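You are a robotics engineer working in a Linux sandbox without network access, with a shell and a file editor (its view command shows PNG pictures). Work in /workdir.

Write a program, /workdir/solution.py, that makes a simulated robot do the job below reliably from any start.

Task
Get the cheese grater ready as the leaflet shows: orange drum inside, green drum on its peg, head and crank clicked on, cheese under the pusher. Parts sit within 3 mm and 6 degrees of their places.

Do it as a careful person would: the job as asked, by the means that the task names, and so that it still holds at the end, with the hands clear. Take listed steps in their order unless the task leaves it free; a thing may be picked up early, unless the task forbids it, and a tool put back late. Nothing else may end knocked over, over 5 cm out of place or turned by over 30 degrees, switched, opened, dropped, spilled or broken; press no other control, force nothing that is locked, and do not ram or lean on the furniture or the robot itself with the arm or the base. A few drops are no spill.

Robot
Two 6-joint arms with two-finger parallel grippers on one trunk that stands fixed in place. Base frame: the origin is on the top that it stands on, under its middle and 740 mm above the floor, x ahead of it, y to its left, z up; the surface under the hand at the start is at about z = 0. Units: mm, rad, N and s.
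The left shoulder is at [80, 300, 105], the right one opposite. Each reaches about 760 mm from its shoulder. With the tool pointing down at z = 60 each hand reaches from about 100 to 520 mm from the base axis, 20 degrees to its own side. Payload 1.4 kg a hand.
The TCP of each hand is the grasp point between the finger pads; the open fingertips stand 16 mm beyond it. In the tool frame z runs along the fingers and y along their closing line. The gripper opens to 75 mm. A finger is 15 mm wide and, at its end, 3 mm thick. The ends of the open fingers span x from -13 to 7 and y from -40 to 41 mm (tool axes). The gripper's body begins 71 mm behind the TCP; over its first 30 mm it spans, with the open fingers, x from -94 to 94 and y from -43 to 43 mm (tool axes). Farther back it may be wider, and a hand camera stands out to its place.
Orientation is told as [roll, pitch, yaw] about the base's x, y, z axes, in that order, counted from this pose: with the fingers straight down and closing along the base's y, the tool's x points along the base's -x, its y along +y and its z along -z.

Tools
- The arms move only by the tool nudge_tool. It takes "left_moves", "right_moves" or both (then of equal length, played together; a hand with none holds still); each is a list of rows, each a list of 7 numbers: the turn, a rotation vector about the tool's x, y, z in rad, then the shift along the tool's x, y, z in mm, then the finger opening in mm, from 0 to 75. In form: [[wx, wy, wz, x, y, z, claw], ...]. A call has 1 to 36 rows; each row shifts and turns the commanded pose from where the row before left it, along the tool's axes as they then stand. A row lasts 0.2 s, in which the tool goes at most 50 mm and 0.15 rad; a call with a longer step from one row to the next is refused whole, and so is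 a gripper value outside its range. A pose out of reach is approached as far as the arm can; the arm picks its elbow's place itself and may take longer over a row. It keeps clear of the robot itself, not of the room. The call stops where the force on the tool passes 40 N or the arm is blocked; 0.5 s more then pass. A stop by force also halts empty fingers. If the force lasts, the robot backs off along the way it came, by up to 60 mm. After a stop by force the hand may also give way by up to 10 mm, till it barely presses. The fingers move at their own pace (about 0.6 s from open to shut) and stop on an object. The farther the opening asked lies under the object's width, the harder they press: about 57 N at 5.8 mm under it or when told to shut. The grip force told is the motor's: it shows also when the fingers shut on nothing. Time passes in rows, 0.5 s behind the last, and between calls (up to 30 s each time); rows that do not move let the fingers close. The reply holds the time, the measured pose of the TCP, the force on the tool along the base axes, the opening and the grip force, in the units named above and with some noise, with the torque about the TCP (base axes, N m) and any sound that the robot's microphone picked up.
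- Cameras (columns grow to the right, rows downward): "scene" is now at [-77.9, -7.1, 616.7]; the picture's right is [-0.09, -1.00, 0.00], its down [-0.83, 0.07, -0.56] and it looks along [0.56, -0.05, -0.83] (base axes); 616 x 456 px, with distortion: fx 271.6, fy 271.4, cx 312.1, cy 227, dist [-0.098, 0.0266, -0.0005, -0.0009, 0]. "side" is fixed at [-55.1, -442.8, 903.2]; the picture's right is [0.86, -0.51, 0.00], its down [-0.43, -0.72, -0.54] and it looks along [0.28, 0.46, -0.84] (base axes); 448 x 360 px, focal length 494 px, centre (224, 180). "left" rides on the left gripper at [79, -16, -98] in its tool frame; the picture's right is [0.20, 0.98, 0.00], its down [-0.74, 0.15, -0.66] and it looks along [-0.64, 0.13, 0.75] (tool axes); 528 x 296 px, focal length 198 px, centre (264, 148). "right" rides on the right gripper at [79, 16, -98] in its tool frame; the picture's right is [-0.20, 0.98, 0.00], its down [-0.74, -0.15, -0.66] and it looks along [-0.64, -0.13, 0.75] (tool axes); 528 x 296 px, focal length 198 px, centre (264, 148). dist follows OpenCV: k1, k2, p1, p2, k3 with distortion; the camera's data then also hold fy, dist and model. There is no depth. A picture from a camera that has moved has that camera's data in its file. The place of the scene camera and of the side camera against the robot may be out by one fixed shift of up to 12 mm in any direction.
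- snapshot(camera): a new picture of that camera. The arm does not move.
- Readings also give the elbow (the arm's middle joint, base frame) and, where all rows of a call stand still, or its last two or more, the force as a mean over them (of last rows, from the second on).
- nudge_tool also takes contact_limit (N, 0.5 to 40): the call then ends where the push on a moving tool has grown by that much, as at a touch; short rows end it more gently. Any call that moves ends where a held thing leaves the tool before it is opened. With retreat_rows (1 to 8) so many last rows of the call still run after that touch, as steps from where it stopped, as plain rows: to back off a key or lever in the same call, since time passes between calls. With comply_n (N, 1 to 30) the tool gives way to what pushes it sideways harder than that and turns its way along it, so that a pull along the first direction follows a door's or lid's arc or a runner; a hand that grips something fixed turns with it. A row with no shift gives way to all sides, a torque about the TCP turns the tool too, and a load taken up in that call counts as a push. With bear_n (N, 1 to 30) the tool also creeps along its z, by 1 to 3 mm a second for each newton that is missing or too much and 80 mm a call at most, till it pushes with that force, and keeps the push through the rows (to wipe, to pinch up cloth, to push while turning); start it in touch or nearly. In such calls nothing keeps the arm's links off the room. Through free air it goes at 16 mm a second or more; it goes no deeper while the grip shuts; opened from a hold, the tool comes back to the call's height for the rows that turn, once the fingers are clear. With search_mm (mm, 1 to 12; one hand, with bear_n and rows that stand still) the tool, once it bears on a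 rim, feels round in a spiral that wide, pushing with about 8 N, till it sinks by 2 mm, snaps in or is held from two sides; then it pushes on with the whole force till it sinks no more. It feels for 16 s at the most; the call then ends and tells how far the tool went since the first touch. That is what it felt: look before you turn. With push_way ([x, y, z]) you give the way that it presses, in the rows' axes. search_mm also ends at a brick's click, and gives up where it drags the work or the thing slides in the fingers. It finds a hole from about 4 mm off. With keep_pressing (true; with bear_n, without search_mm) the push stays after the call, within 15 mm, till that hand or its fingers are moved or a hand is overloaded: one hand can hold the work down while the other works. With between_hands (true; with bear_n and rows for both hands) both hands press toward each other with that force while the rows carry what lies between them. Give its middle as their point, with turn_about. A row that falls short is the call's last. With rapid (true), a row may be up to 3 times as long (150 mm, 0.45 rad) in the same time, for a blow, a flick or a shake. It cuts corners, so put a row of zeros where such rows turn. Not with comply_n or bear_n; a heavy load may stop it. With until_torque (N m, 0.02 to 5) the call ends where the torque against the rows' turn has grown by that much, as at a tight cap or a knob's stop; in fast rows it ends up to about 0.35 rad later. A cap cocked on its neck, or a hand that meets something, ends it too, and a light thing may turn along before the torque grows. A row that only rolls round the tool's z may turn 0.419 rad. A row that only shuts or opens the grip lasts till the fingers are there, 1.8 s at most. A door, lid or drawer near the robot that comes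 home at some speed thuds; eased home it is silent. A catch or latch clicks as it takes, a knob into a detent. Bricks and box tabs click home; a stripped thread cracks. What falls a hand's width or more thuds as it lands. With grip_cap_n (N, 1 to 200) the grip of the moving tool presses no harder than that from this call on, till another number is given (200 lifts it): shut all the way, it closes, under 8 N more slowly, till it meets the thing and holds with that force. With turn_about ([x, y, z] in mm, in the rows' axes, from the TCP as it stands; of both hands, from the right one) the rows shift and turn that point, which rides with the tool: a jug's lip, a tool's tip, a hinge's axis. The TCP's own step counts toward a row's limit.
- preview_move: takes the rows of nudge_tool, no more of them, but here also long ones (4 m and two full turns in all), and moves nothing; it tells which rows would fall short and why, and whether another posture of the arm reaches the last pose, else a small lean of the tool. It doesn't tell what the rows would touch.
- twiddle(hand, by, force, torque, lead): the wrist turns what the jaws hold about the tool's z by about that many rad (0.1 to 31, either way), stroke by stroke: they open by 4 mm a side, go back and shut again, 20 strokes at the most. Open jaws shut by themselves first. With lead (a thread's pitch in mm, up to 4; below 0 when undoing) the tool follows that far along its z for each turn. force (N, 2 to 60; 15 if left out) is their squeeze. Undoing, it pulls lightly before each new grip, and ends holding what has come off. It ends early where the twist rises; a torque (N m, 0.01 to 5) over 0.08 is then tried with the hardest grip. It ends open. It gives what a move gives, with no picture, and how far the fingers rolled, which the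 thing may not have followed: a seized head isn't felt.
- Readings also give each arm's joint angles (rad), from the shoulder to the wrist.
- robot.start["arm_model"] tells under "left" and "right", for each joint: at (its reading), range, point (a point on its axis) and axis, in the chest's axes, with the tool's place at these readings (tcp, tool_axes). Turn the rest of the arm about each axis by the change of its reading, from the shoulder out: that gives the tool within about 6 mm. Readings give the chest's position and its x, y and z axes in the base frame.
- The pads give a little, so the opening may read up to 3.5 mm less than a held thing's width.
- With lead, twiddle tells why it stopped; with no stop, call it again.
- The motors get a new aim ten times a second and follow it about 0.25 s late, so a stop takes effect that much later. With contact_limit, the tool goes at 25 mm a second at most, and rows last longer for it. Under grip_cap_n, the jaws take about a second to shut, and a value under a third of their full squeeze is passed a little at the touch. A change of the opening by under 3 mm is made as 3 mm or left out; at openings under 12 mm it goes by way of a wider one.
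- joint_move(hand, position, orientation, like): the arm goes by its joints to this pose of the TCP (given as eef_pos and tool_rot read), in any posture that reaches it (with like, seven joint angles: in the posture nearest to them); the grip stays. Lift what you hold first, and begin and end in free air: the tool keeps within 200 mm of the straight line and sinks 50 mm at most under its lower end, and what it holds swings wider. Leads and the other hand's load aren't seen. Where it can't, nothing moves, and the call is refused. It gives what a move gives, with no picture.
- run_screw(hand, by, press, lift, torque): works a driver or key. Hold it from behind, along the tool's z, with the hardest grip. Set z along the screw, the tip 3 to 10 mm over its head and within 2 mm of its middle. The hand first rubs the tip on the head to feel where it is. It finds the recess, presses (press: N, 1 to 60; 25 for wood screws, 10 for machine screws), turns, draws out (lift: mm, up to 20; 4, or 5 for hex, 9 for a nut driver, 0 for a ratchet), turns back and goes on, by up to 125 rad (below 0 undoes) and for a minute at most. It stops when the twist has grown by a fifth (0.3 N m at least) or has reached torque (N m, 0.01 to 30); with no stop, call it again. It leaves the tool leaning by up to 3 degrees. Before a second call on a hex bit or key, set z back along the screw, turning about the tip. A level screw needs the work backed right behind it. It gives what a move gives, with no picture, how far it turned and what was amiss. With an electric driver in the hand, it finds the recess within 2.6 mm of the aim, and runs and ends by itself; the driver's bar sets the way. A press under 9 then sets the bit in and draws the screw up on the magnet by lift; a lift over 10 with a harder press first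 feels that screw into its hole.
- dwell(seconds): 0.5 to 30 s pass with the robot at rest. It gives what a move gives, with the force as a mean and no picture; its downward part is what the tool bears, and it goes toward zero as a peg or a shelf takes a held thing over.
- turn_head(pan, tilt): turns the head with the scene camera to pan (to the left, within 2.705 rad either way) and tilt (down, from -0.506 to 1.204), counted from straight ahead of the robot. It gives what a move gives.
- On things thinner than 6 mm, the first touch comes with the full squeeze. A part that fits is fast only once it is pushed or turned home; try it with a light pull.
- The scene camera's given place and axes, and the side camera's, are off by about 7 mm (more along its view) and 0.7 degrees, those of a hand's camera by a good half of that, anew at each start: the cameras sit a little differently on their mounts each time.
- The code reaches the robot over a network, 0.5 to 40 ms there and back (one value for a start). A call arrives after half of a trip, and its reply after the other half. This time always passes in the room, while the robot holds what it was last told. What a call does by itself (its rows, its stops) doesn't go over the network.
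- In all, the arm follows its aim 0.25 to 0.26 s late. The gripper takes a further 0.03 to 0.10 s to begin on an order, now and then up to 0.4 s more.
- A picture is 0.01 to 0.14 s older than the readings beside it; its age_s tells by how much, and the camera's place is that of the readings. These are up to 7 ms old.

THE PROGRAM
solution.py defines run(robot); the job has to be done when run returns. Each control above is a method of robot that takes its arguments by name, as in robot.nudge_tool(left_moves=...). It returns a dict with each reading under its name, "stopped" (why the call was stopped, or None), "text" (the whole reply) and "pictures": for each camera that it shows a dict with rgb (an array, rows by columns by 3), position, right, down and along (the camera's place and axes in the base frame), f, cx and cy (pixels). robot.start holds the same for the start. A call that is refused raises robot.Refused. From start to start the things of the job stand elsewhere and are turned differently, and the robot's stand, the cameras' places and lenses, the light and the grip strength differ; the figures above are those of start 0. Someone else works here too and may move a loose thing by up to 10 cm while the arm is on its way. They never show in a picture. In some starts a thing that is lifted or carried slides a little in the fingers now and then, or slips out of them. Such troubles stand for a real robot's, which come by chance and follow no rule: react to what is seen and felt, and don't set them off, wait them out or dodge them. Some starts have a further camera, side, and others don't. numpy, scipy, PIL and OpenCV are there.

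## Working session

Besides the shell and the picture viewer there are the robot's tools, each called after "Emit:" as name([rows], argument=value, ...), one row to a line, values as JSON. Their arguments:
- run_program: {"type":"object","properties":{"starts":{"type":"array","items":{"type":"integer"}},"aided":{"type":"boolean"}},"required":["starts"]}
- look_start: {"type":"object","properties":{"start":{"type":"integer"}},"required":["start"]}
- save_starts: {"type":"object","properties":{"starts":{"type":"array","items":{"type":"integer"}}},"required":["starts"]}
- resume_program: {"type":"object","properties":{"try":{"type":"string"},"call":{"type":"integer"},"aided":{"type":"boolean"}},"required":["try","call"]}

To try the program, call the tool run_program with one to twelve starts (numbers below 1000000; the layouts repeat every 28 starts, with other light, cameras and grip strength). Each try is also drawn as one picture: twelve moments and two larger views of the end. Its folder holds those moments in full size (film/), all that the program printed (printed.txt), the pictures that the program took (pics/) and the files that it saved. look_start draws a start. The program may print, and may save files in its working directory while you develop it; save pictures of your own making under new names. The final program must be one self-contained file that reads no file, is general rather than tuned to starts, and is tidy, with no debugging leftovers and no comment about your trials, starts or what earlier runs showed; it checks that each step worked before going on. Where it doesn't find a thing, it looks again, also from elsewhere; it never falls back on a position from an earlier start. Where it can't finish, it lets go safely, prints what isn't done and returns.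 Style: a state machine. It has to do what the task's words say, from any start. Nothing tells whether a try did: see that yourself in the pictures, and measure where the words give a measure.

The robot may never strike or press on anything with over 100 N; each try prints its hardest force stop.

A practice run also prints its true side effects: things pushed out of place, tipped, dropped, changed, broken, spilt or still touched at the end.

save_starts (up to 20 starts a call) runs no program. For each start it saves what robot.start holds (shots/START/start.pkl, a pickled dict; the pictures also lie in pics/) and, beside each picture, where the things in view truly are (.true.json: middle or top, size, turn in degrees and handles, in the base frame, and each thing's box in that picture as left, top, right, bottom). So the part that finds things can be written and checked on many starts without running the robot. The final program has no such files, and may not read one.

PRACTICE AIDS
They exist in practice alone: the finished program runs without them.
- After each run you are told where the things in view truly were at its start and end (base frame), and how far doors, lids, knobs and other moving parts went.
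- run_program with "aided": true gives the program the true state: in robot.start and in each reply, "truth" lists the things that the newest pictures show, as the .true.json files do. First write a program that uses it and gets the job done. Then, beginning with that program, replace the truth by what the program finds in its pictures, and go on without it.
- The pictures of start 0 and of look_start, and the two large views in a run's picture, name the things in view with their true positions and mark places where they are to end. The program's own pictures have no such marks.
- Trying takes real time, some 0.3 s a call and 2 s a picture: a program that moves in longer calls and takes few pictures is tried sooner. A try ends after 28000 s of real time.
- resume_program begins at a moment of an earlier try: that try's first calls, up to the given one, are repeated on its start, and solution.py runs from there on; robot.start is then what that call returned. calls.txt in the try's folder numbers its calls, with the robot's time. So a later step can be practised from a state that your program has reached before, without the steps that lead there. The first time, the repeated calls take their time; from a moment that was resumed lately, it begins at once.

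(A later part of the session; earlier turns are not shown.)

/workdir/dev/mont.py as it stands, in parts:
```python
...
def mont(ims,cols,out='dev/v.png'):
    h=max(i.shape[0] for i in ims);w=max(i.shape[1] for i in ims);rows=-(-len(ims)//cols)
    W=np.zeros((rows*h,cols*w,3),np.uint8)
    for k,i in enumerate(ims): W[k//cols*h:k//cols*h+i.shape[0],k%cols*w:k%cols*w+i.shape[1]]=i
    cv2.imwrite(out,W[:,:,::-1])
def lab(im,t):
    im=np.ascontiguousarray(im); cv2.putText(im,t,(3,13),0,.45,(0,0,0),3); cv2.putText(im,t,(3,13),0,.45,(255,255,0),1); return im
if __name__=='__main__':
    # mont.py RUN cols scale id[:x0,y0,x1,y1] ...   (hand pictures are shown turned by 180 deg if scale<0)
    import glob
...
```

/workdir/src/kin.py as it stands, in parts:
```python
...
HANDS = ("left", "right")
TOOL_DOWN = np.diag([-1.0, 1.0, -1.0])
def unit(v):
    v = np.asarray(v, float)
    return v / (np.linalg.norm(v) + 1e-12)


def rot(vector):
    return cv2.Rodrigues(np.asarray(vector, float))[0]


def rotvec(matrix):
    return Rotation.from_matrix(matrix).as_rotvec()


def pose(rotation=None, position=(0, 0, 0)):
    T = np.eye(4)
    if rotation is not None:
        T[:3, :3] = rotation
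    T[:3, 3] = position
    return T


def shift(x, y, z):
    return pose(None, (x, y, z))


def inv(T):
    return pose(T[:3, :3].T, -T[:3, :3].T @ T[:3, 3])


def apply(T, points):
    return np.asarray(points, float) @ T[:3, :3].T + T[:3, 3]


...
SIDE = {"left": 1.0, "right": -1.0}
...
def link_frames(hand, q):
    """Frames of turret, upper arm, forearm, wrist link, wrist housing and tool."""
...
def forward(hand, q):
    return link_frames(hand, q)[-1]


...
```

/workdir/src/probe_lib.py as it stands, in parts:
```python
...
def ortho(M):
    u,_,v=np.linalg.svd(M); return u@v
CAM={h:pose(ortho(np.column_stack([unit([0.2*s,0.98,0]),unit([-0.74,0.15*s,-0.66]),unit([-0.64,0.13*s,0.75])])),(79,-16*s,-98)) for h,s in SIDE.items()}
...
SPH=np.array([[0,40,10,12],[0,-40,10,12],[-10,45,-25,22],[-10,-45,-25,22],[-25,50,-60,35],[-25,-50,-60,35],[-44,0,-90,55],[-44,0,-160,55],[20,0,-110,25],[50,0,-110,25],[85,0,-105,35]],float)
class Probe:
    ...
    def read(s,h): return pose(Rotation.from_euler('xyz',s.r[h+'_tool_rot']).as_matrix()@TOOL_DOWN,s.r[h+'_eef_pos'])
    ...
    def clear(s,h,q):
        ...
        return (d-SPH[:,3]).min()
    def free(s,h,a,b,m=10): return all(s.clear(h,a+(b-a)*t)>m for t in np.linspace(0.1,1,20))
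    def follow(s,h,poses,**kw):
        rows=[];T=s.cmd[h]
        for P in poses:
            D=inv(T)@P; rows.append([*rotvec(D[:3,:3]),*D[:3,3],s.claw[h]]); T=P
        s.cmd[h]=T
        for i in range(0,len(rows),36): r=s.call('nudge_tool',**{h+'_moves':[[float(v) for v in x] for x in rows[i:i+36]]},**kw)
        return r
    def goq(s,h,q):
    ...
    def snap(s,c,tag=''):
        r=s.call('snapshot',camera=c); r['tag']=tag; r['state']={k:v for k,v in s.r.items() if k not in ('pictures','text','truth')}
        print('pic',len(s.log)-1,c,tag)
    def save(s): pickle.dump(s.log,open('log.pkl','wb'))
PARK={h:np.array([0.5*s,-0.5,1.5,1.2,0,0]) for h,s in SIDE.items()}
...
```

View /workdir/dev/v.png

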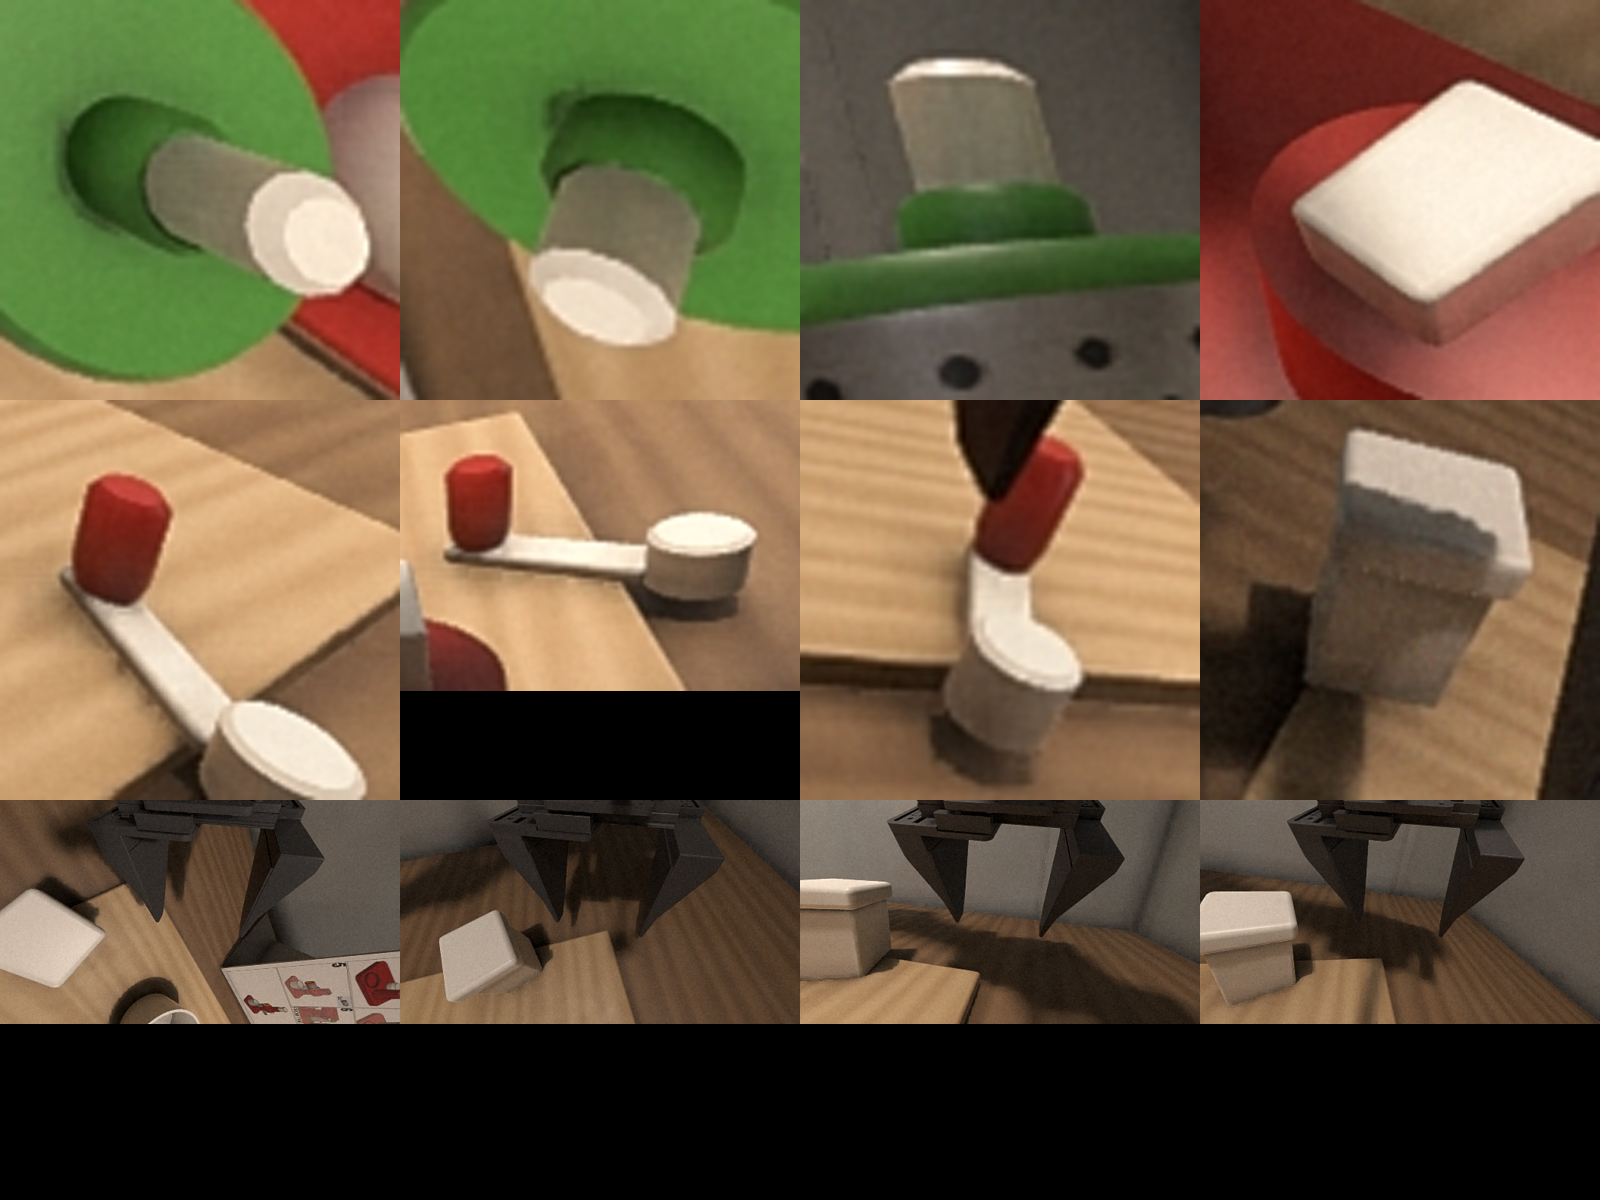

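```bash
cd /workdir && cat > src/mesh.py <<'E'


# ---------------------------------------------------------------- shapes

RED, GREEN, ORANGE, YELLOW, WHITE, STEEL, WOOD, BLACK = range(8)


def circle(radius, z, n=24):
    a = np.arange(n) * 2 * math.pi / n
    return np.column_stack([radius * np.cos(a), radius * np.sin(a), np.full(n, z)])


def rectangle(length, width, z, corner=0.0, n=1):
    points = []
    for k, (sx, sy) in enumerate(((1, 1), (-1, 1), (-1, -1), (1, -1))):
        for a in (k + np.linspace(0, 1, n)) * math.pi / 2:
            points.append((sx * (length / 2 - corner) + corner * math.cos(a),
                           sy * (width / 2 - corner) + corner * math.sin(a), z))
    return np.array(points)


def lathe(profile, colour, T=np.eye(4), n=24):
    return [apply(T, circle(r, z, n)) for r, z in profile], colour


def stack(profile, colour, T=np.eye(4), corner=0.0, n=1):
    return [apply(T, rectangle(a, b, z, corner, n)) for a, b, z in profile], colour


class Mesh:
    """Closed solids, each lofted through a list of rings, with the edges that can show in a picture."""

    def __init__(self, solids):
        vertices, faces, colours = [], [], []
        for rings, colour in solids:
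            n, first = len(rings[0]), len(vertices)
            bands = colour if isinstance(colour, list) else [colour] * (len(rings) - 1)
            vertices += list(np.concatenate(rings))
            for k, band in enumerate(bands):
                for i in range(n):
                    a, b = first + k * n + i, first + k * n + (i + 1) % n
                    faces += [(a, b, b + n), (a, b + n, a + n)]
                    colours += [band, band]
            last = len(vertices) - n
            for i in range(1, n - 1):
                faces += [(first, first + i + 1, first + i), (last, last + i, last + i + 1)]
                colours += [bands[0], bands[-1]]
        self.vertices, self.faces, self.colours = np.array(vertices), np.array(faces), np.array(colours)
        corners = self.vertices[self.faces]
        cross = np.cross(corners[:, 1] - corners[:, 0], corners[:, 2] - corners[:, 0])
        self.areas = np.linalg.norm(cross, axis=1) / 2
        self.normals = cross / (2 * self.areas[:, None] + 1e-9)
        self.offsets = (self.normals * corners[:, 0]).sum(1)
        owner = {(f[i], f[(i + 1) % 3]): k for k, f in enumerate(faces) for i in range(3)}
        edges = np.array([(a, b, k, owner[b, a]) for (a, b), k in owner.items() if a < b])
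        bend = (self.normals[edges[:, 2]] * self.normals[edges[:, 3]]).sum(1)
        painted = self.colours[edges[:, 2]] != self.colours[edges[:, 3]]
        keep = (bend < 0.999) | painted
        self.edges, self.sharp = edges[keep], ((bend < 0.5) | painted)[keep]
        self.centre = (self.vertices.min(0) + self.vertices.max(0)) / 2
        self.radius = np.linalg.norm(self.vertices - self.centre, axis=1).max()

    def facing(self, eye):
        return self.normals @ eye > self.offsets

    def edge_samples(self, eye, spacing):
        """Points along the outlines and creases seen from eye: vertex pairs, share of the way, face, is-outline."""
        front = self.facing(eye)
        f0, f1 = front[self.edges[:, 2]], front[self.edges[:, 3]]
        use = (f0 != f1) | (f0 & self.sharp)
        edges = np.where(f0[use, None], self.edges[use], self.edges[use][:, [1, 0, 3, 2]])
        a, b = self.vertices[edges[:, 0]] - eye, self.vertices[edges[:, 1]] - eye
        arcs = np.arctan2(np.linalg.norm(np.cross(a, b), axis=1), (a * b).sum(1)) + 1e-9
        ends = np.cumsum(arcs)
        marks = np.arange(spacing / 2, ends[-1], spacing) if len(ends) else np.zeros(0)
        k = np.searchsorted(ends, marks)
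        return edges[k, :2], 1 - (ends[k] - marks) / arcs[k], edges[k, 2], (f0 != f1)[use][k]
E
cat > dev/shapes.py <<'E'
from lib import *
ALONG_X=pose(rot(Y*math.pi/2))
D={
'stand':dict(h=16,cr=22,ch=2,px=50,py=-45,r0=30,r1=24,pz=88,tl=28,tw=20,gx=45,gy=55,gr=21,gh=40,gc=5,gd=4,cx=-45,cy=-45,ro=39,ri=36,rh=3),
'head':dict(fx=0,fl=44,fw=36,bz=56,bi=28,hx=0,hl=52,hw=46,wall=2.5,hole=10,back=4,sl=30,sw=22),
'drum':dict(rh=16,sr=26,cz=88,cr=26.5,tz=94,br=9,bz=104,pr=6.5,ri=23,pc=2),
'cup':dict(r0=35,r1=43.5,w=2.5),
'pusher':dict(bl=44,bw=38,z=54),
'crank':dict(hh=19,aw=14,at=6,kx=66,kr=10,kc=3,kd=5,ae=74),
}
def build(n,d):
    g=type('o',(),d)
    if n=='stand': return Mesh([stack([(200,180,0),(200,180,g.h-g.ch),(200-2*g.ch,180-2*g.ch,g.h)],RED,corner=g.cr,n=6),
        lathe([(g.r0,g.h+.05),(g.r1,g.pz)],RED,shift(g.px,g.py,0)),stack([(g.tl,g.tw,g.pz+.05),(g.tl,g.tw,108)],WHITE,shift(g.px,g.py,0)),
        lathe([(g.gr,g.h+.05),(g.gr,g.gh-g.gc),(g.gr-g.gd,g.gh)],WHITE,shift(g.gx,g.gy,0)),
        lathe([(g.ro,g.h-1),(g.ro,g.h+g.rh),(g.ri,g.h+g.rh),(g.ri,g.h-.5)],RED,shift(g.cx,g.cy,0))])
    if n=='head': return Mesh([stack([(g.sl,g.sw,20),(g.sl,g.sw,0),(g.fl,g.fw,0),(g.fl,g.fw,g.bz-26)],RED,shift(g.fx,0,0)),
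        lathe([(g.hole,42.9),(g.hole,43-g.back),(g.bi,43-g.back),(g.bi,-43),(32,-43),(32,43),(g.hole,43),(g.hole,42.95)],RED,shift(0,0,g.bz)@ALONG_X),
        stack([(g.hl,g.hw,g.bz+20),(g.hl,g.hw,141),(g.hl-2*g.wall,g.hw-2*g.wall,141),(g.hl-2*g.wall,g.hw-2*g.wall,g.bz+21)],RED,shift(g.hx,0,0))])
    if n=='drum': return Mesh([lathe([(g.ri,80),(g.ri,0),(29,0),(29,g.rh),(g.sr,g.rh),(g.sr,g.cz),(g.cr+.01,g.cz+.01),(g.cr,g.tz),(g.br,g.tz),(g.br,g.bz)],[ORANGE]*4+[STEEL]+[ORANGE]*4),
        lathe([(g.pr,g.bz+.05),(g.pr,121-g.pc),(g.pr-g.pc,121)],WHITE,n=12)])
    if n=='cup': return Mesh([lathe([(g.r0,0),(g.r1,58),(g.r1-g.w,58),(g.r0-g.w,3)],WHITE)])
    if n=='pusher': return Mesh([stack([(g.bl,g.bw,0),(g.bl,g.bw,g.z),(52,46,g.z),(52,46,64)],WHITE)])
    if n=='crank': return Mesh([lathe([(13,0),(13,g.hh)],WHITE,n=16),stack([(g.ae,g.aw,0),(g.ae,g.aw,g.at)],WHITE,shift(g.ae/2,0,0)),
        lathe([(g.kr-g.kc,g.at+.05),(g.kr,g.at+g.kd),(g.kr,46-g.kd),(g.kr-g.kc,46)],RED,shift(g.kx,0,0),n=12)])
    if n=='cheese': return Mesh([stack([(36,36,0),(36,36,36)],YELLOW)])
    if n=='board': return Mesh([stack([(720,280,0),(720,280,12)],WOOD)])
NAMES={'grater stand':'stand','catch cup':'cup','coarse drum':'drum','fine drum':'drum','cheddar cube':'cheese','food pusher':'pusher','grater head':'head','grater crank':'crank','short beech board':'board'}
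E
cat > dev/lib.py <<'E'
import pickle,glob,sys,json
for _f in ('kin','mesh','probe_lib'): exec(open(f'/workdir/src/{_f}.py').read())
from mont import mont,lab
np.set_printoptions(precision=2,suppress=True,linewidth=170)
def load(run): return pickle.load(open(glob.glob(f'/workdir/runs/{run:03d}_*/log.pkl')[0],'rb'))
def campose(p): return pose(ortho(np.column_stack([p['right'],p['down'],p['along']])),p['position'])
def proj(p,P):
    x=P[:,:2]/np.maximum(P[:,2:],1)
    if 'dist' in p:
        k1,k2,p1,p2,k3=p['dist']; r=np.minimum((x**2).sum(1,keepdims=True),4); u,v=x[:,:1],x[:,1:]
        x=x*(1+k1*r+k2*r*r+k3*r**3)+np.hstack([2*p1*u*v+p2*(r+2*u*u),p1*(r+2*v*v)+2*p2*u*v])
    return x*[p['f'],p.get('fy',p['f'])]+[p['cx']-.5,p['cy']-.5]
def hidden(P,scene,slack=1.0):
    """P in camera frame; scene: list of (mesh,T_cam)"""
    out=np.zeros(len(P),bool); lim=1+slack/np.linalg.norm(P,axis=1)
    for m,T in scene:
        tri=apply(T,m.vertices)[m.faces[m.facing(inv(T)[:3,3])]]
        a,b,c=tri[:,0],tri[:,1],tri[:,2]; A=np.stack([np.cross(b,c),np.cross(c,a),np.cross(a,b)]); det=(A[0]*a).sum(1)
        A=(A/(det[None,:,None]-1e-9)).astype(np.float32); W=A@P.T.astype(np.float32)
        out|=((W.min(0)>0)&(W.sum(0)>lim)).any(0)
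    return out
E
cat > dev/ov0.py <<'E'
from shapes import *
L=load(6); truth=L[0][2]['truth']
objs=[]
for t in truth:
    if t['name'] not in NAMES: continue
    n=NAMES[t['name']]; m=build(n,D.get(n,{})); R=rot(Z*math.radians(t['yaw']))
    if n=='drum' and t['tilt']>45: R=R@rot(X*math.radians(t['tilt']))
    objs.append((m,pose(R,t['centre']-R@m.centre)))
ims=[]
for i in map(int,sys.argv[1:]):
    c,p=list(L[i][2]['pictures'].items())[0]; C=campose(p); sc=[(m,inv(C)@T) for m,T in objs]; im=p['rgb'].copy()
    for m,T in sc:
        e,t,f,o=m.edge_samples(inv(T)[:3,3],2/p['f']); P=apply(T,m.vertices[e[:,0]]*(1-t[:,None])+m.vertices[e[:,1]]*t[:,None]); P=P[(P[:,2]>10)]; P=P[~hidden(P,sc)]
        for u,v in proj(p,P).round().astype(int):
            if 0<=u<im.shape[1] and 0<=v<im.shape[0]: im[v,u]=(0,255,255)
    ims.append(lab(im[:360],str(i)))
mont(ims,3)
E
python3 dev/ov0.py 3 4 10 16 46 42
```

```text
(no output)
```

View /workdir/dev/v.png

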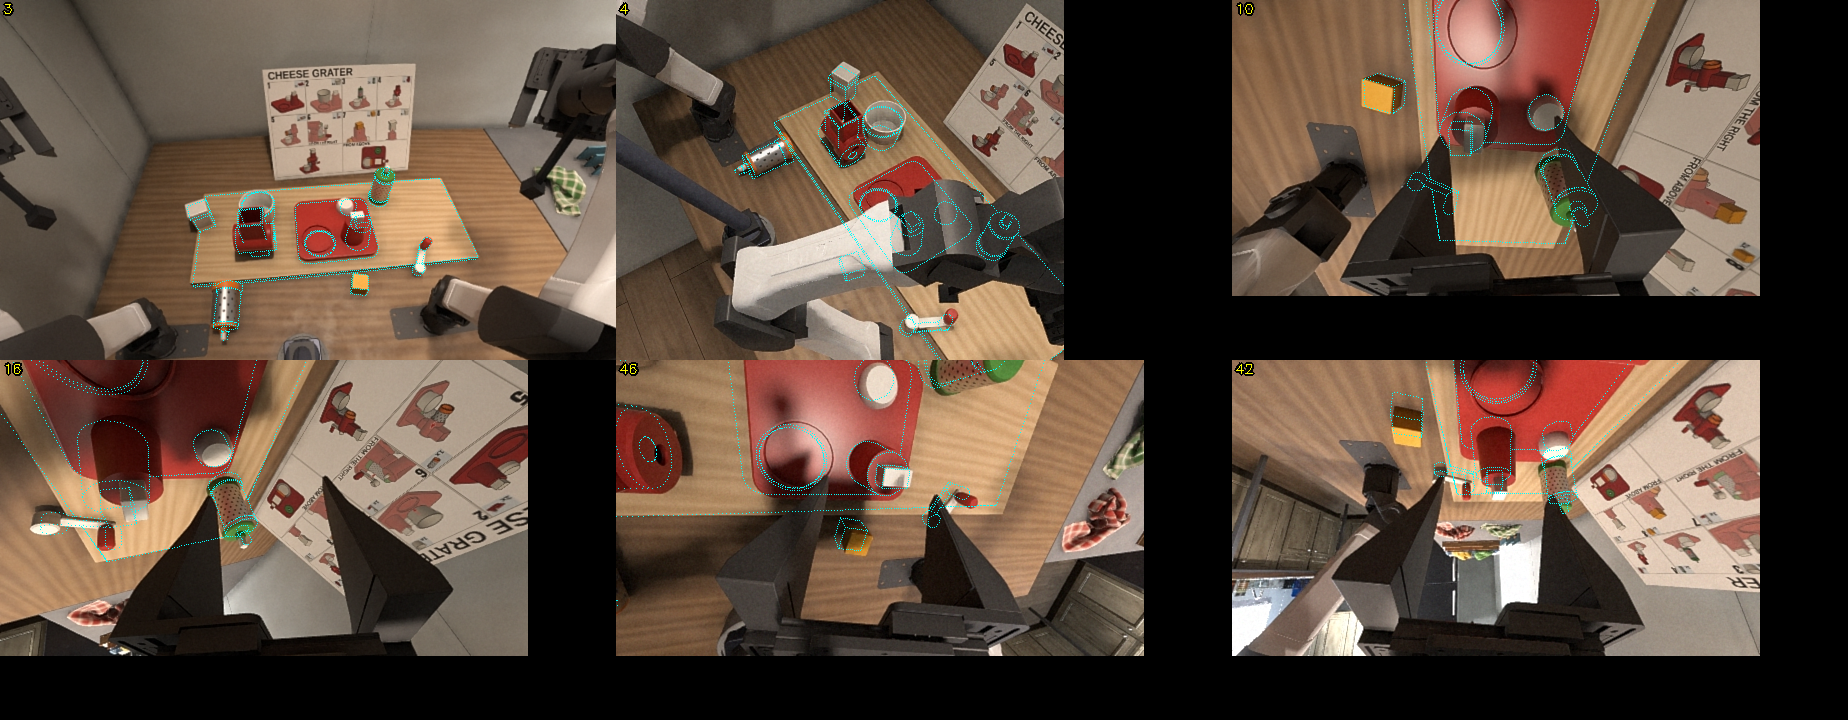

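```bash
cd /workdir && cat >> src/probe_lib.py <<'E'

def _R(ax,a):
    T=np.zeros((len(a),4,4));T[:]=np.eye(4);i,j=(ax+1)%3,(ax+2)%3
    T[:,i,i]=T[:,j,j]=np.cos(a);T[:,j,i]=np.sin(a);T[:,i,j]=-np.sin(a);return T
def fkn(h,Q):
    return shift(60,300*SIDE[h],105)@_R(2,Q[:,0])@shift(20,0,0)@_R(1,Q[:,1])@shift(0,0,264)@_R(1,Q[:,2]-math.pi/2)@shift(245,0,60)@_R(1,Q[:,3]-math.pi/2)@shift(0,0,-74)@_R(0,Q[:,4])@_R(2,Q[:,5])@pose(TOOL_DOWN)@shift(44,0,166.3)
POOL={}
def selfok(h,q):
    P=apply(forward(h,q),SPH[:,:3]); L=link_frames(h,q); a,b=L[1][:3,3],L[2][:3,3]
    if min((np.linalg.norm(P-(a+(b-a)*t),axis=1)-SPH[:,3]).min() for t in np.linspace(-.3,1,8))<65: return False
    return not (np.abs(P[:,1]+300*SIDE[h])<130).any() and P[:,1].max()<560 and P[:,1].min()>-620
def views(p,h,c,dmin,dmax,n,seed=0):
    if h not in POOL:
        Q=np.random.default_rng(seed).uniform([-1.7,-.9,.6,-.6,-1.3,-2],[1.7,1.5,2.5,1.49,1.3,2],(400000,6)); C=fkn(h,Q)@CAM[h]; k=(C[:,2,3]>50)&(C[:,2,3]<500)&(C[:,2,2]<.3); POOL[h]=Q[k],C[k]
    Q,C=POOL[h]; P=np.einsum('ni,nij->nj',c-C[:,:3,3],C[:,:3,:3]); d=np.linalg.norm(P,axis=1); u,v=(P[:,:2]/np.maximum(P[:,2:],1)*197.5+[264,148]).T
    ok=(d>dmin)&(d<dmax)&(u>90)&(u<440)&(v>60)&(v<110)
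    out=[(unit(C[i,:3,3]-c),Q[i]) for i in np.nonzero(ok)[0][:900] if p.clear(h,Q[i])>20 and selfok(h,Q[i])]
    print('cands',ok.sum(),len(out))
    if not out: return []
    sel=[out[0]]
    while len(sel)<min(n,len(out)): sel.append(min(out,key=lambda o:max(o[0]@s[0] for s in sel)))
    res=[];q=p.q(h);sel=[s[1] for s in sel]
    while sel:
        i=int(np.argmin([np.abs(s-q).sum() for s in sel])); q=sel.pop(i); res.append(q)
    return res
E
sed -i 's/return all(s.clear(h,a+(b-a)\*t)>m for t/return all(s.clear(h,a+(b-a)*t)>m and selfok(h,a+(b-a)*t) for t/' src/probe_lib.py
cat > src/probe2.py <<'E'

def run(robot):
    p=Probe(robot)
    try:
        for h in HANDS:
            q=p.q(h); q[1]-=.35; p.follow(h,[forward(h,p.q(h)+(q-p.q(h))*t) for t in np.linspace(0,1,7)[1:]])
            p.goq(h,PARK[h])
        p.snap('scene');p.snap('side')
        for h,names in (('right',[('grater stand',230,10),('fine drum',190,4),('grater crank',170,6),('cheddar cube',200,2),('short beech board',380,5)]),('left',[('grater stand',240,5),('grater head',190,10),('catch cup',170,4),('food pusher',170,4),('coarse drum',180,4)])):
            for n,d,k in names:
                c=np.array(p.truth[n]['centre'])
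                for q in views(p,h,c,d*.7,d*1.35,k):
                    if p.goq(h,q): p.snap(h,n)
            p.goq(h,PARK[h])
    finally: p.save()
E
cat src/kin.py src/probe_lib.py src/probe2.py > solution.py; sed -i "s/^        D=inv(s.cmd\[h\])@s.read(h); print.*/        pass/; s/^        print('pic'.*/        pass/; s/^    print('cands'.*/    pass/" solution.py
```

```text
(no output)
```

Emit:
run_program(starts=[14,26,13], aided=true)

```text
start 14: the program ran to its end; ended at 200 s after 116 calls; force stops 0; side effects: none; picture: runs/007_start14/film.png
truly, at the start (base frame, mm): grater stand middle [302.0, 14.0, 66.0], turned -3.0 degrees; catch cup middle [405.0, 165.0, 41.0], turned -90.0 degrees; coarse drum middle [560.0, 329.0, 28.0], turned -78.0 degrees; fine drum middle [443.0, -192.0, 73.0], turned 115.0 degrees; cheddar cube middle [225.0, -279.0, 30.0], turned 126.0 degrees; food pusher middle [288.0, 301.0, 44.0], turned 47.0 degrees; grater head middle [275.0, 172.0, 83.0], turned -90.0 degrees; grater crank middle [274.0, -186.0, 35.0], turned -115.0 degrees; short beech board middle [335.0, -25.0, 6.0], turned -90.0 degrees; cheese grater leaflet middle [619.0, -20.0, 133.0], turned -91.0 degrees
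truly, at the end (base frame, mm): grater stand middle [302.0, 14.0, 66.0], turned -3.0 degrees; catch cup middle [405.0, 165.0, 41.0], turned -90.0 degrees; coarse drum middle [560.0, 329.0, 28.0], turned -78.0 degrees; fine drum middle [443.0, -192.0, 73.0], turned 115.0 degrees; cheddar cube middle [225.0, -279.0, 30.0], turned 126.0 degrees; food pusher middle [288.0, 301.0, 44.0], turned 47.0 degrees; grater head middle [275.0, 172.0, 83.0], turned -90.0 degrees; grater crank middle [274.0, -186.0, 35.0], turned -115.0 degrees

start 26: the program ran to its end; ended at 201 s after 116 calls; force stops 1, the hardest at 40 N; side effects: grater coarse is still touched; picture: runs/007_start26/film.png
truly, at the start (base frame, mm): grater stand middle [283.0, -119.0, 66.0], turned -8.0 degrees; catch cup middle [404.0, 67.0, 41.0], turned -92.0 degrees; coarse drum middle [206.0, 212.0, 73.0], turned 86.0 degrees; fine drum middle [366.0, -280.0, 73.0], turned -8.0 degrees; cheddar cube middle [250.0, -417.0, 30.0], turned 134.0 degrees; food pusher middle [535.0, 232.0, 21.0], turned -56.0 degrees; grater head middle [352.0, 384.0, 43.0], turned 37.0 degrees; grater crank middle [198.0, -256.0, 35.0], turned -173.0 degrees; short beech board middle [326.0, -120.0, 6.0], turned -92.0 degrees; cheese grater leaflet middle [615.0, -120.0, 133.0], turned -91.0 degrees
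truly, at the end (base frame, mm): grater stand middle [286.0, -131.0, 66.0], turned -14.0 degrees; catch cup middle [258.0, 57.0, 41.0], turned 157.0 degrees; coarse drum middle [143.0, 199.0, 45.0], turned 63.0 degrees; fine drum middle [366.0, -280.0, 73.0], turned -8.0 degrees; cheddar cube middle [250.0, -417.0, 30.0], turned 134.0 degrees; food pusher middle [535.0, 232.0, 21.0], turned -56.0 degrees; grater head middle [352.0, 384.0, 43.0], turned 37.0 degrees; grater crank middle [198.0, -256.0, 35.0], turned -173.0 degrees; short beech board middle [327.0, -120.0, 6.0], turned -92.0 degrees
STOP 76 stopped in row 5 (left hand): the arm was blocked (forearm on something outside); the commanded pose is now the measured one
STOP 86 stopped in row 8 (left hand): the arm was blocked (forearm on something outside); the commanded pose is now the measured one
STOP 100 stopped in row 5 (left hand): the force on the tool passed its limit at 40 N (the readings are from after the stop); the commanded pose is now the measured one
STOP 112 stopped in row 10 (left hand): the arm was blocked (forearm on something outside); the commanded pose is now the measured one

start 13: the program ran to its end; ended at 211 s after 117 calls; force stops 0; side effects: none; picture: runs/007_start13/film.png
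truly, at the start (base frame, mm): grater stand middle [296.0, -148.0, 66.0], turned -89.0 degrees; catch cup middle [354.0, 61.0, 41.0], turned 103.0 degrees; coarse drum middle [275.0, 172.0, 73.0], turned 126.0 degrees; fine drum middle [361.0, -344.0, 73.0], turned -93.0 degrees; cheddar cube middle [366.0, -467.0, 30.0], turned 99.0 degrees; food pusher middle [416.0, 279.0, 21.0], turned -3.0 degrees; grater head middle [187.0, 6.0, 83.0], turned -12.0 degrees; grater crank middle [247.0, -345.0, 35.0], turned -125.0 degrees; short beech board middle [316.0, -147.0, 6.0], turned -89.0 degrees; cheese grater leaflet middle [601.0, -185.0, 133.0], turned -85.0 degrees
truly, at the end (base frame, mm): grater stand middle [296.0, -148.0, 66.0], turned -89.0 degrees; catch cup middle [354.0, 61.0, 41.0], turned 103.0 degrees; coarse drum middle [275.0, 172.0, 73.0], turned 126.0 degrees; fine drum middle [361.0, -344.0, 73.0], turned -93.0 degrees; cheddar cube middle [366.0, -467.0, 30.0], turned 99.0 degrees; food pusher middle [416.0, 279.0, 21.0], turned -3.0 degrees; grater head middle [187.0, 6.0, 83.0], turned -12.0 degrees; grater crank middle [247.0, -345.0, 35.0], turned -125.0 degrees; short beech board middle [316.0, -147.0, 6.0], turned -89.0 degrees
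```

```bash
cd /workdir; ls runs; du -sh runs/*; df -h . | tail -1
```

```text
003_start20
004_start0
005_start0
006_start0
007_start13
007_start14
007_start26
996K	runs/003_start20
9.5M	runs/004_start0
15M	runs/005_start0
29M	runs/006_start0
47M	runs/007_start13
46M	runs/007_start14
45M	runs/007_start26
/dev/vda        252G  1.7G   80G   2% /
```

```bash
cd /workdir && cat > dev/ba.py <<'E'
from shapes import *
import copy
def chroma(rgb):
    s=rgb.sum(-1)+15; return np.stack([(rgb[...,0]-rgb[...,1])/s,(rgb[...,1]-rgb[...,2])/s],-1)
PROTO={RED:(.45,.03,.16,.04),GREEN:(-.15,.28,.07,.1),ORANGE:(.32,.2,.08,.06),YELLOW:(.2,.28,.06,.07),WHITE:(.035,.035,.035,.035),STEEL:(.05,.06,.08,.07),WOOD:(.09,.1,.04,.035),BLACK:(0.02,.01,.05,.04)}
PR=np.array([PROTO[k] for k in range(8)])
def like(rgb,c):
    p=PR[c][:,None]; return np.exp(-.5*(((chroma(rgb)-p[...,:2])/p[...,2:])**2).sum(-1))
def search(img,uv,nrm,col,outline,R):
    s=np.arange(-R-3,R+4,dtype=np.float32); tan=nrm[:,::-1]*[1,-1]; prof=0
    for t in (-1,0,1):
        g=(uv[:,None]+nrm[:,None]*s[None,:,None]+t*tan[:,None]).astype(np.float32); prof=prof+cv2.remap(img,g,None,cv2.INTER_LINEAR,borderMode=cv2.BORDER_REPLICATE)/3
    ch=chroma(prof); lum=np.log(prof.mean(-1)+10)
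    g=np.sqrt((lum[:,2:]-lum[:,:-2])**2+16*((ch[:,2:]-ch[:,:-2])**2).sum(-1))
    raw=np.linalg.norm(prof[:,2:]-prof[:,:-2],axis=-1)
    lk=like(prof,col); ins=lk[:,1:-5]; outs=lk[:,5:-1]
    peak=(raw[:,2:-2]>=raw[:,1:-3])&(raw[:,2:-2]>raw[:,3:-1]); gg=g[:,2:-2]
    sc=gg/(gg+.25)*peak*(.1+ins**.5)*np.where(outline[:,None],1.2-.7*outs,1)*np.exp(-.5*(s[3:-3]/(R*.7))**2)
    k=sc.argmax(1); i=np.arange(len(k)); a,b,c=raw[i,k+1],raw[i,k+2],raw[i,k+3]
    return s[3:-3][k]+np.clip((a-c)/(2*(a-2*b+c)-1e-6),-.5,.5),np.clip(sc[i,k]*2-.1,0,1)*(gg[i,k]>.08)
def upd(T,d): return T@pose(rot(d[:3]),d[3:])
class Scene:
    def __init__(s,run,upto=999):
        L=pickle.load(open(f'/workdir/runs/{run}/log.pkl','rb'))[:upto]; s.run=run; s.objs=[]; s.views=[]
        truth={}
        for _,_,r in L:
            for t in r.get('truth') or []: truth.setdefault(t['name'],t)
        for t in truth.values():
            if t['name'] not in NAMES: continue
            n=NAMES[t['name']]; m=build(n,D.get(n,{})); R=rot(Z*math.radians(t['yaw']))
            if t['tilt']>45 and n!='cheese':
                if (run,n) not in TILT: continue
                R=R@rot(TILT[run,n]*math.radians(t['tilt']))
            T=pose(R,t['centre']-R@m.centre); s.objs.append(dict(n=n,T=T,T0=T.copy(),green=t['name']=='fine drum',flat=t['tilt']==0 or n=='cheese'))
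        for i,(n,k,r) in enumerate(L):
            if n!='snapshot': continue
            c,p=list(r['pictures'].items())[0]; p=dict(p); p.update(c=c,i=i,C0=campose(p),C=campose(p),state=r['state']); s.views.append(p)
        for h in HANDS:
            V=[v for v in s.views if v['c']==h]
            if not V: continue
            m=MASK[h]
            for v in V: v['mask']=m
MASK={}
for h,k in SIDE.items():
    m=np.zeros((296,528),np.uint8)
    for poly in ([(210,105),(225,125),(200,255),(290,235),(298,125),(325,118),(425,270),(410,296),(110,296),(88,215)],):
        P=np.array(poly); P[:,0]=264+k*(P[:,0]-264)+(12 if k<0 else 0)*(P[:,0]<264); cv2.fillPoly(m,[P],1)
    MASK[h]=cv2.dilate(m,np.ones((21,29)))>0
TILT={('006_start0','drum'):X}
def samples(s,v,meshes,spacing=3):
    sc=[(meshes[o['n']],inv(v['C'])@o['T']) for o in s.objs]; H,W=v['rgb'].shape[:2]; out=[]
    for j,(m,T) in enumerate(sc):
        e,t,f,o=m.edge_samples(inv(T)[:3,3],spacing/v['f']); A,B=apply(T,m.vertices[e[:,0]]),apply(T,m.vertices[e[:,1]]); P=A+(B-A)*t[:,None]
        uv=proj(v,P); k=(P[:,2]>10)&(uv[:,0]>3)&(uv[:,0]<W-4)&(uv[:,1]>3)&(uv[:,1]<H-4)
        if 'mask' in v: k[k]=~v['mask'][uv[k,1].astype(int),uv[k,0].astype(int)]
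        if k.sum()<3: continue
        c=apply(T,m.centre); near=[(m2,T2) for m2,T2 in sc if (lambda c2: math.acos(np.clip(unit(c)@unit(c2),-1,1))<math.asin(min(1,m.radius/np.linalg.norm(c)))+math.asin(min(1,m2.radius/np.linalg.norm(c2))))(apply(T2,m2.centre))]
        k[k]=~hidden(P[k],near)
        if k.sum()<3: continue
        d=(B-A)[k]; d/=np.linalg.norm(d,axis=1,keepdims=True)+1e-9; tan=proj(v,P[k]+.1*d)-uv[k]; tan/=np.linalg.norm(tan,axis=1,keepdims=True)+1e-12
        col=m.colours[f[k]]
        if s.objs[j]['green']: col=np.where(col==ORANGE,GREEN,col)
        out.append(dict(j=j,T=T,e=e[k],t=t[k],P=P[k],uv=uv[k],n=tan[:,::-1]*[-1,1],col=col,o=o[k]))
    return out
def step(scenes,R,shape=False,objects=False,rotonly=False):
    meshes={n:build(n,D.get(n,{})) for n in set(NAMES.values())}; keys=[(n,k) for n in D for k in D[n]] if shape else []
    dV={}
    for i,(n,k) in enumerate(keys):
        d=dict(D[n]); d[k]+=.01; dV.setdefault(n,[]).append((i,(build(n,d).vertices-meshes[n].vertices)/.01))
    N=len(keys)
    for s in scenes:
        for o in s.objs+s.views: o['ix']=np.arange(N,N+6); N+=6
    H=np.zeros((N,N)); g=np.zeros(N); H[range(len(keys)),range(len(keys))]+=1.; res=[]
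    for s in scenes:
        for o in s.objs:
            w=1/np.array([1e-4,1e-4,.005,.3,.3,.05] if o['flat'] else [.05,.05,.05,2,2,2])**2*(1 if objects else 1e4); E=inv(o['T0'])@o['T']; H[o['ix'],o['ix']]+=w
            if objects: g[o['ix']]-=w*np.r_[rotvec(E[:3,:3]),E[:3,3]]
        for v in s.views:
            w=1/np.array([.04]*3+[8]*3)**2; E=inv(v['C0'])@v['C']; H[v['ix'],v['ix']]+=w; g[v['ix']]-=w*np.r_[rotvec(E[:3,:3]),E[:3,3]]
            img=v['rgb'].astype(np.float32); rv=[]; v['H']=np.zeros((6,6))
            for m in samples(s,v,meshes):
                r,c=search(img,m['uv'],m['n'],m['col'],m['o'],R); sig=max(.5,R/4); w=c/(1+(r/sig)**2)/sig**2/4; rv.append(np.abs(r)<1)
                P=m['P']; J=np.column_stack([((proj(v,P+.01*a)-m['uv'])*m['n']).sum(1)/.01 for a in np.eye(3)])
                Jo=J@m['T'][:3,:3]; Po=apply(inv(m['T']),P); o=s.objs[m['j']]
                cols=[-np.cross(P,J),-J,np.cross(Po,Jo),Jo]; ix=[*v['ix'],*o['ix']]
                for i,dv in dV.get(o['n'],[]):
                    cols.append((Jo*(dv[m['e'][:,0]]*(1-m['t'][:,None])+dv[m['e'][:,1]]*m['t'][:,None])).sum(1,keepdims=True)); ix.append(i)
                A=np.hstack(cols); h=A.T@(A*w[:,None]); H[np.ix_(ix,ix)]+=h; g[ix]+=A.T@(w*r); v['H']+=h[:6,:6]
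            v['fit']=np.concatenate(rv).mean() if rv else 0; res.append(v['fit'])
    x=np.linalg.solve(H,g)
    for i,(n,k) in enumerate(keys): D[n][k]+=float(np.clip(x[i],-2,2))
    for s in scenes:
        for o in s.objs: o['T']=upd(o['T'],x[o['ix']])
        for v in s.views: v['C']=upd(v['C'],x[v['ix']])
    print(R,'inl %.3f'%np.mean(res),flush=True)
def draw(s,v,box=None,scale=1,gain=1):
    meshes={n:build(n,D.get(n,{})) for n in set(NAMES.values())}; H,W=v['rgb'].shape[:2]; x0,y0,x1,y1=box or (0,0,W,H)
    im=cv2.warpAffine(np.clip(v['rgb']*float(gain),0,255).astype(np.uint8),np.array([[scale,0,(.5-x0)*scale-.5],[0,scale,(.5-y0)*scale-.5]]),(int((x1-x0)*scale),int((y1-y0)*scale)),flags=cv2.INTER_CUBIC)
    for m in samples(s,v,meshes,max(.8,3/scale)):
        for a,b in ((m['uv']+.5-[x0,y0])*scale).astype(int):
            if 0<=a<im.shape[1] and 0<=b<im.shape[0]: im[b,a]=(0,255,255)
    return lab(im,f"{s.run[-7:]} {v['i']} {v['fit']:.2f}")
def crops(scenes,name,n=8,size=400,skip=0):
    L=[]; m=build(name,D.get(name,{}))
    for s in scenes:
        for o in s.objs:
            if o['n']!=name: continue
            for v in s.views:
                P=apply(inv(v['C'])@o['T'],m.vertices); uv=proj(v,P); H,W=v['rgb'].shape[:2]
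                k=(P[:,2]>10)&(uv>0).all(1)&(uv<[W-1,H-1]).all(1)
                if 'mask' in v: k[k]=~v['mask'][uv[k,1].astype(int),uv[k,0].astype(int)]
                if k.mean()>.75: L.append((np.ptp(uv[k],axis=0).max(),(uv[k].min(0)+uv[k].max(0))/2,s,v))
    L.sort(key=lambda a:-a[0])
    return [draw(s,v,(*(c-d/2-6),*(c+d/2+6)),size/(d+12),1.3) for d,c,s,v in L[skip:skip+n]]
def save(S): pickle.dump((S,D),open('/workdir/dev/ba.pkl','wb'))
def restore():
    S,d=pickle.load(open('/workdir/dev/ba.pkl','rb'))
    for n in d: D[n].update({k:v for k,v in d[n].items() if k in D[n]})
    return S
def show():
    for n in D: print(n,{k:round(v,1) for k,v in D[n].items()})
E
cat > dev/t.py <<'E'
from ba import *
S=[Scene('006_start0'),Scene('007_start13'),Scene('007_start14'),Scene('007_start26',75)]
for R in (22,22,18,14,10,10,7,7): step(S,R)
for R in (7,7,5,5,4,4,3,3): step(S,R,True,True)
show(); save(S)
mont(crops(S,'stand',6,500),3)
E
cd /workdir; time OMP_NUM_THREADS=1 python3 dev/t.py
```

```text
22 inl 0.110
22 inl 0.199
18 inl 0.265
14 inl 0.312
10 inl 0.359
10 inl 0.386
7 inl 0.430
7 inl 0.450
7 inl 0.459
7 inl 0.513
5 inl 0.574
5 inl 0.600
4 inl 0.645
4 inl 0.661
3 inl 0.700
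3 inl 0.713
stand {'h': 17.7, 'cr': 25.2, 'ch': 1.7, 'px': 41.6, 'py': -36.3, 'r0': 29.4, 'r1': 23.9, 'pz': 85.7, 'tl': 28.1, 'tw': 17.5, 'gx': 35.8, 'gy': 52.9, 'gr': 21.9, 'gh': 40.2, 'gc': 7.0, 'gd': 3.6, 'cx': -48.4, 'cy': -36.7, 'ro': 38.1, 'ri': 38.0, 'rh': -0.2}
head {'fx': 6.7, 'fl': 43.6, 'fw': 34.0, 'bz': 58.9, 'bi': 28.0, 'hx': 6.5, 'hl': 51.4, 'hw': 44.9, 'wall': 2.2, 'hole': 8.3, 'back': 4.8, 'sl': 30.0, 'sw': 22.0}
drum {'rh': 15.2, 'sr': 27.2, 'cz': 90.1, 'cr': 27.3, 'tz': 92.9, 'br': 7.9, 'bz': 104.6, 'pr': 5.8, 'ri': 22.8, 'pc': 1.6}
cup {'r0': 35.7, 'r1': 44.7, 'w': 2.7}
pusher {'bl': 42.8, 'bw': 37.8, 'z': 54.6}
crank {'hh': 19.0, 'aw': 16.8, 'at': 6.5, 'kx': 65.5, 'kr': 10.7, 'kc': 2.7, 'kd': 5.1, 'ae': 74.5}
real	0m33.851s
user	0m33.098s
sys	0m0.405s
```

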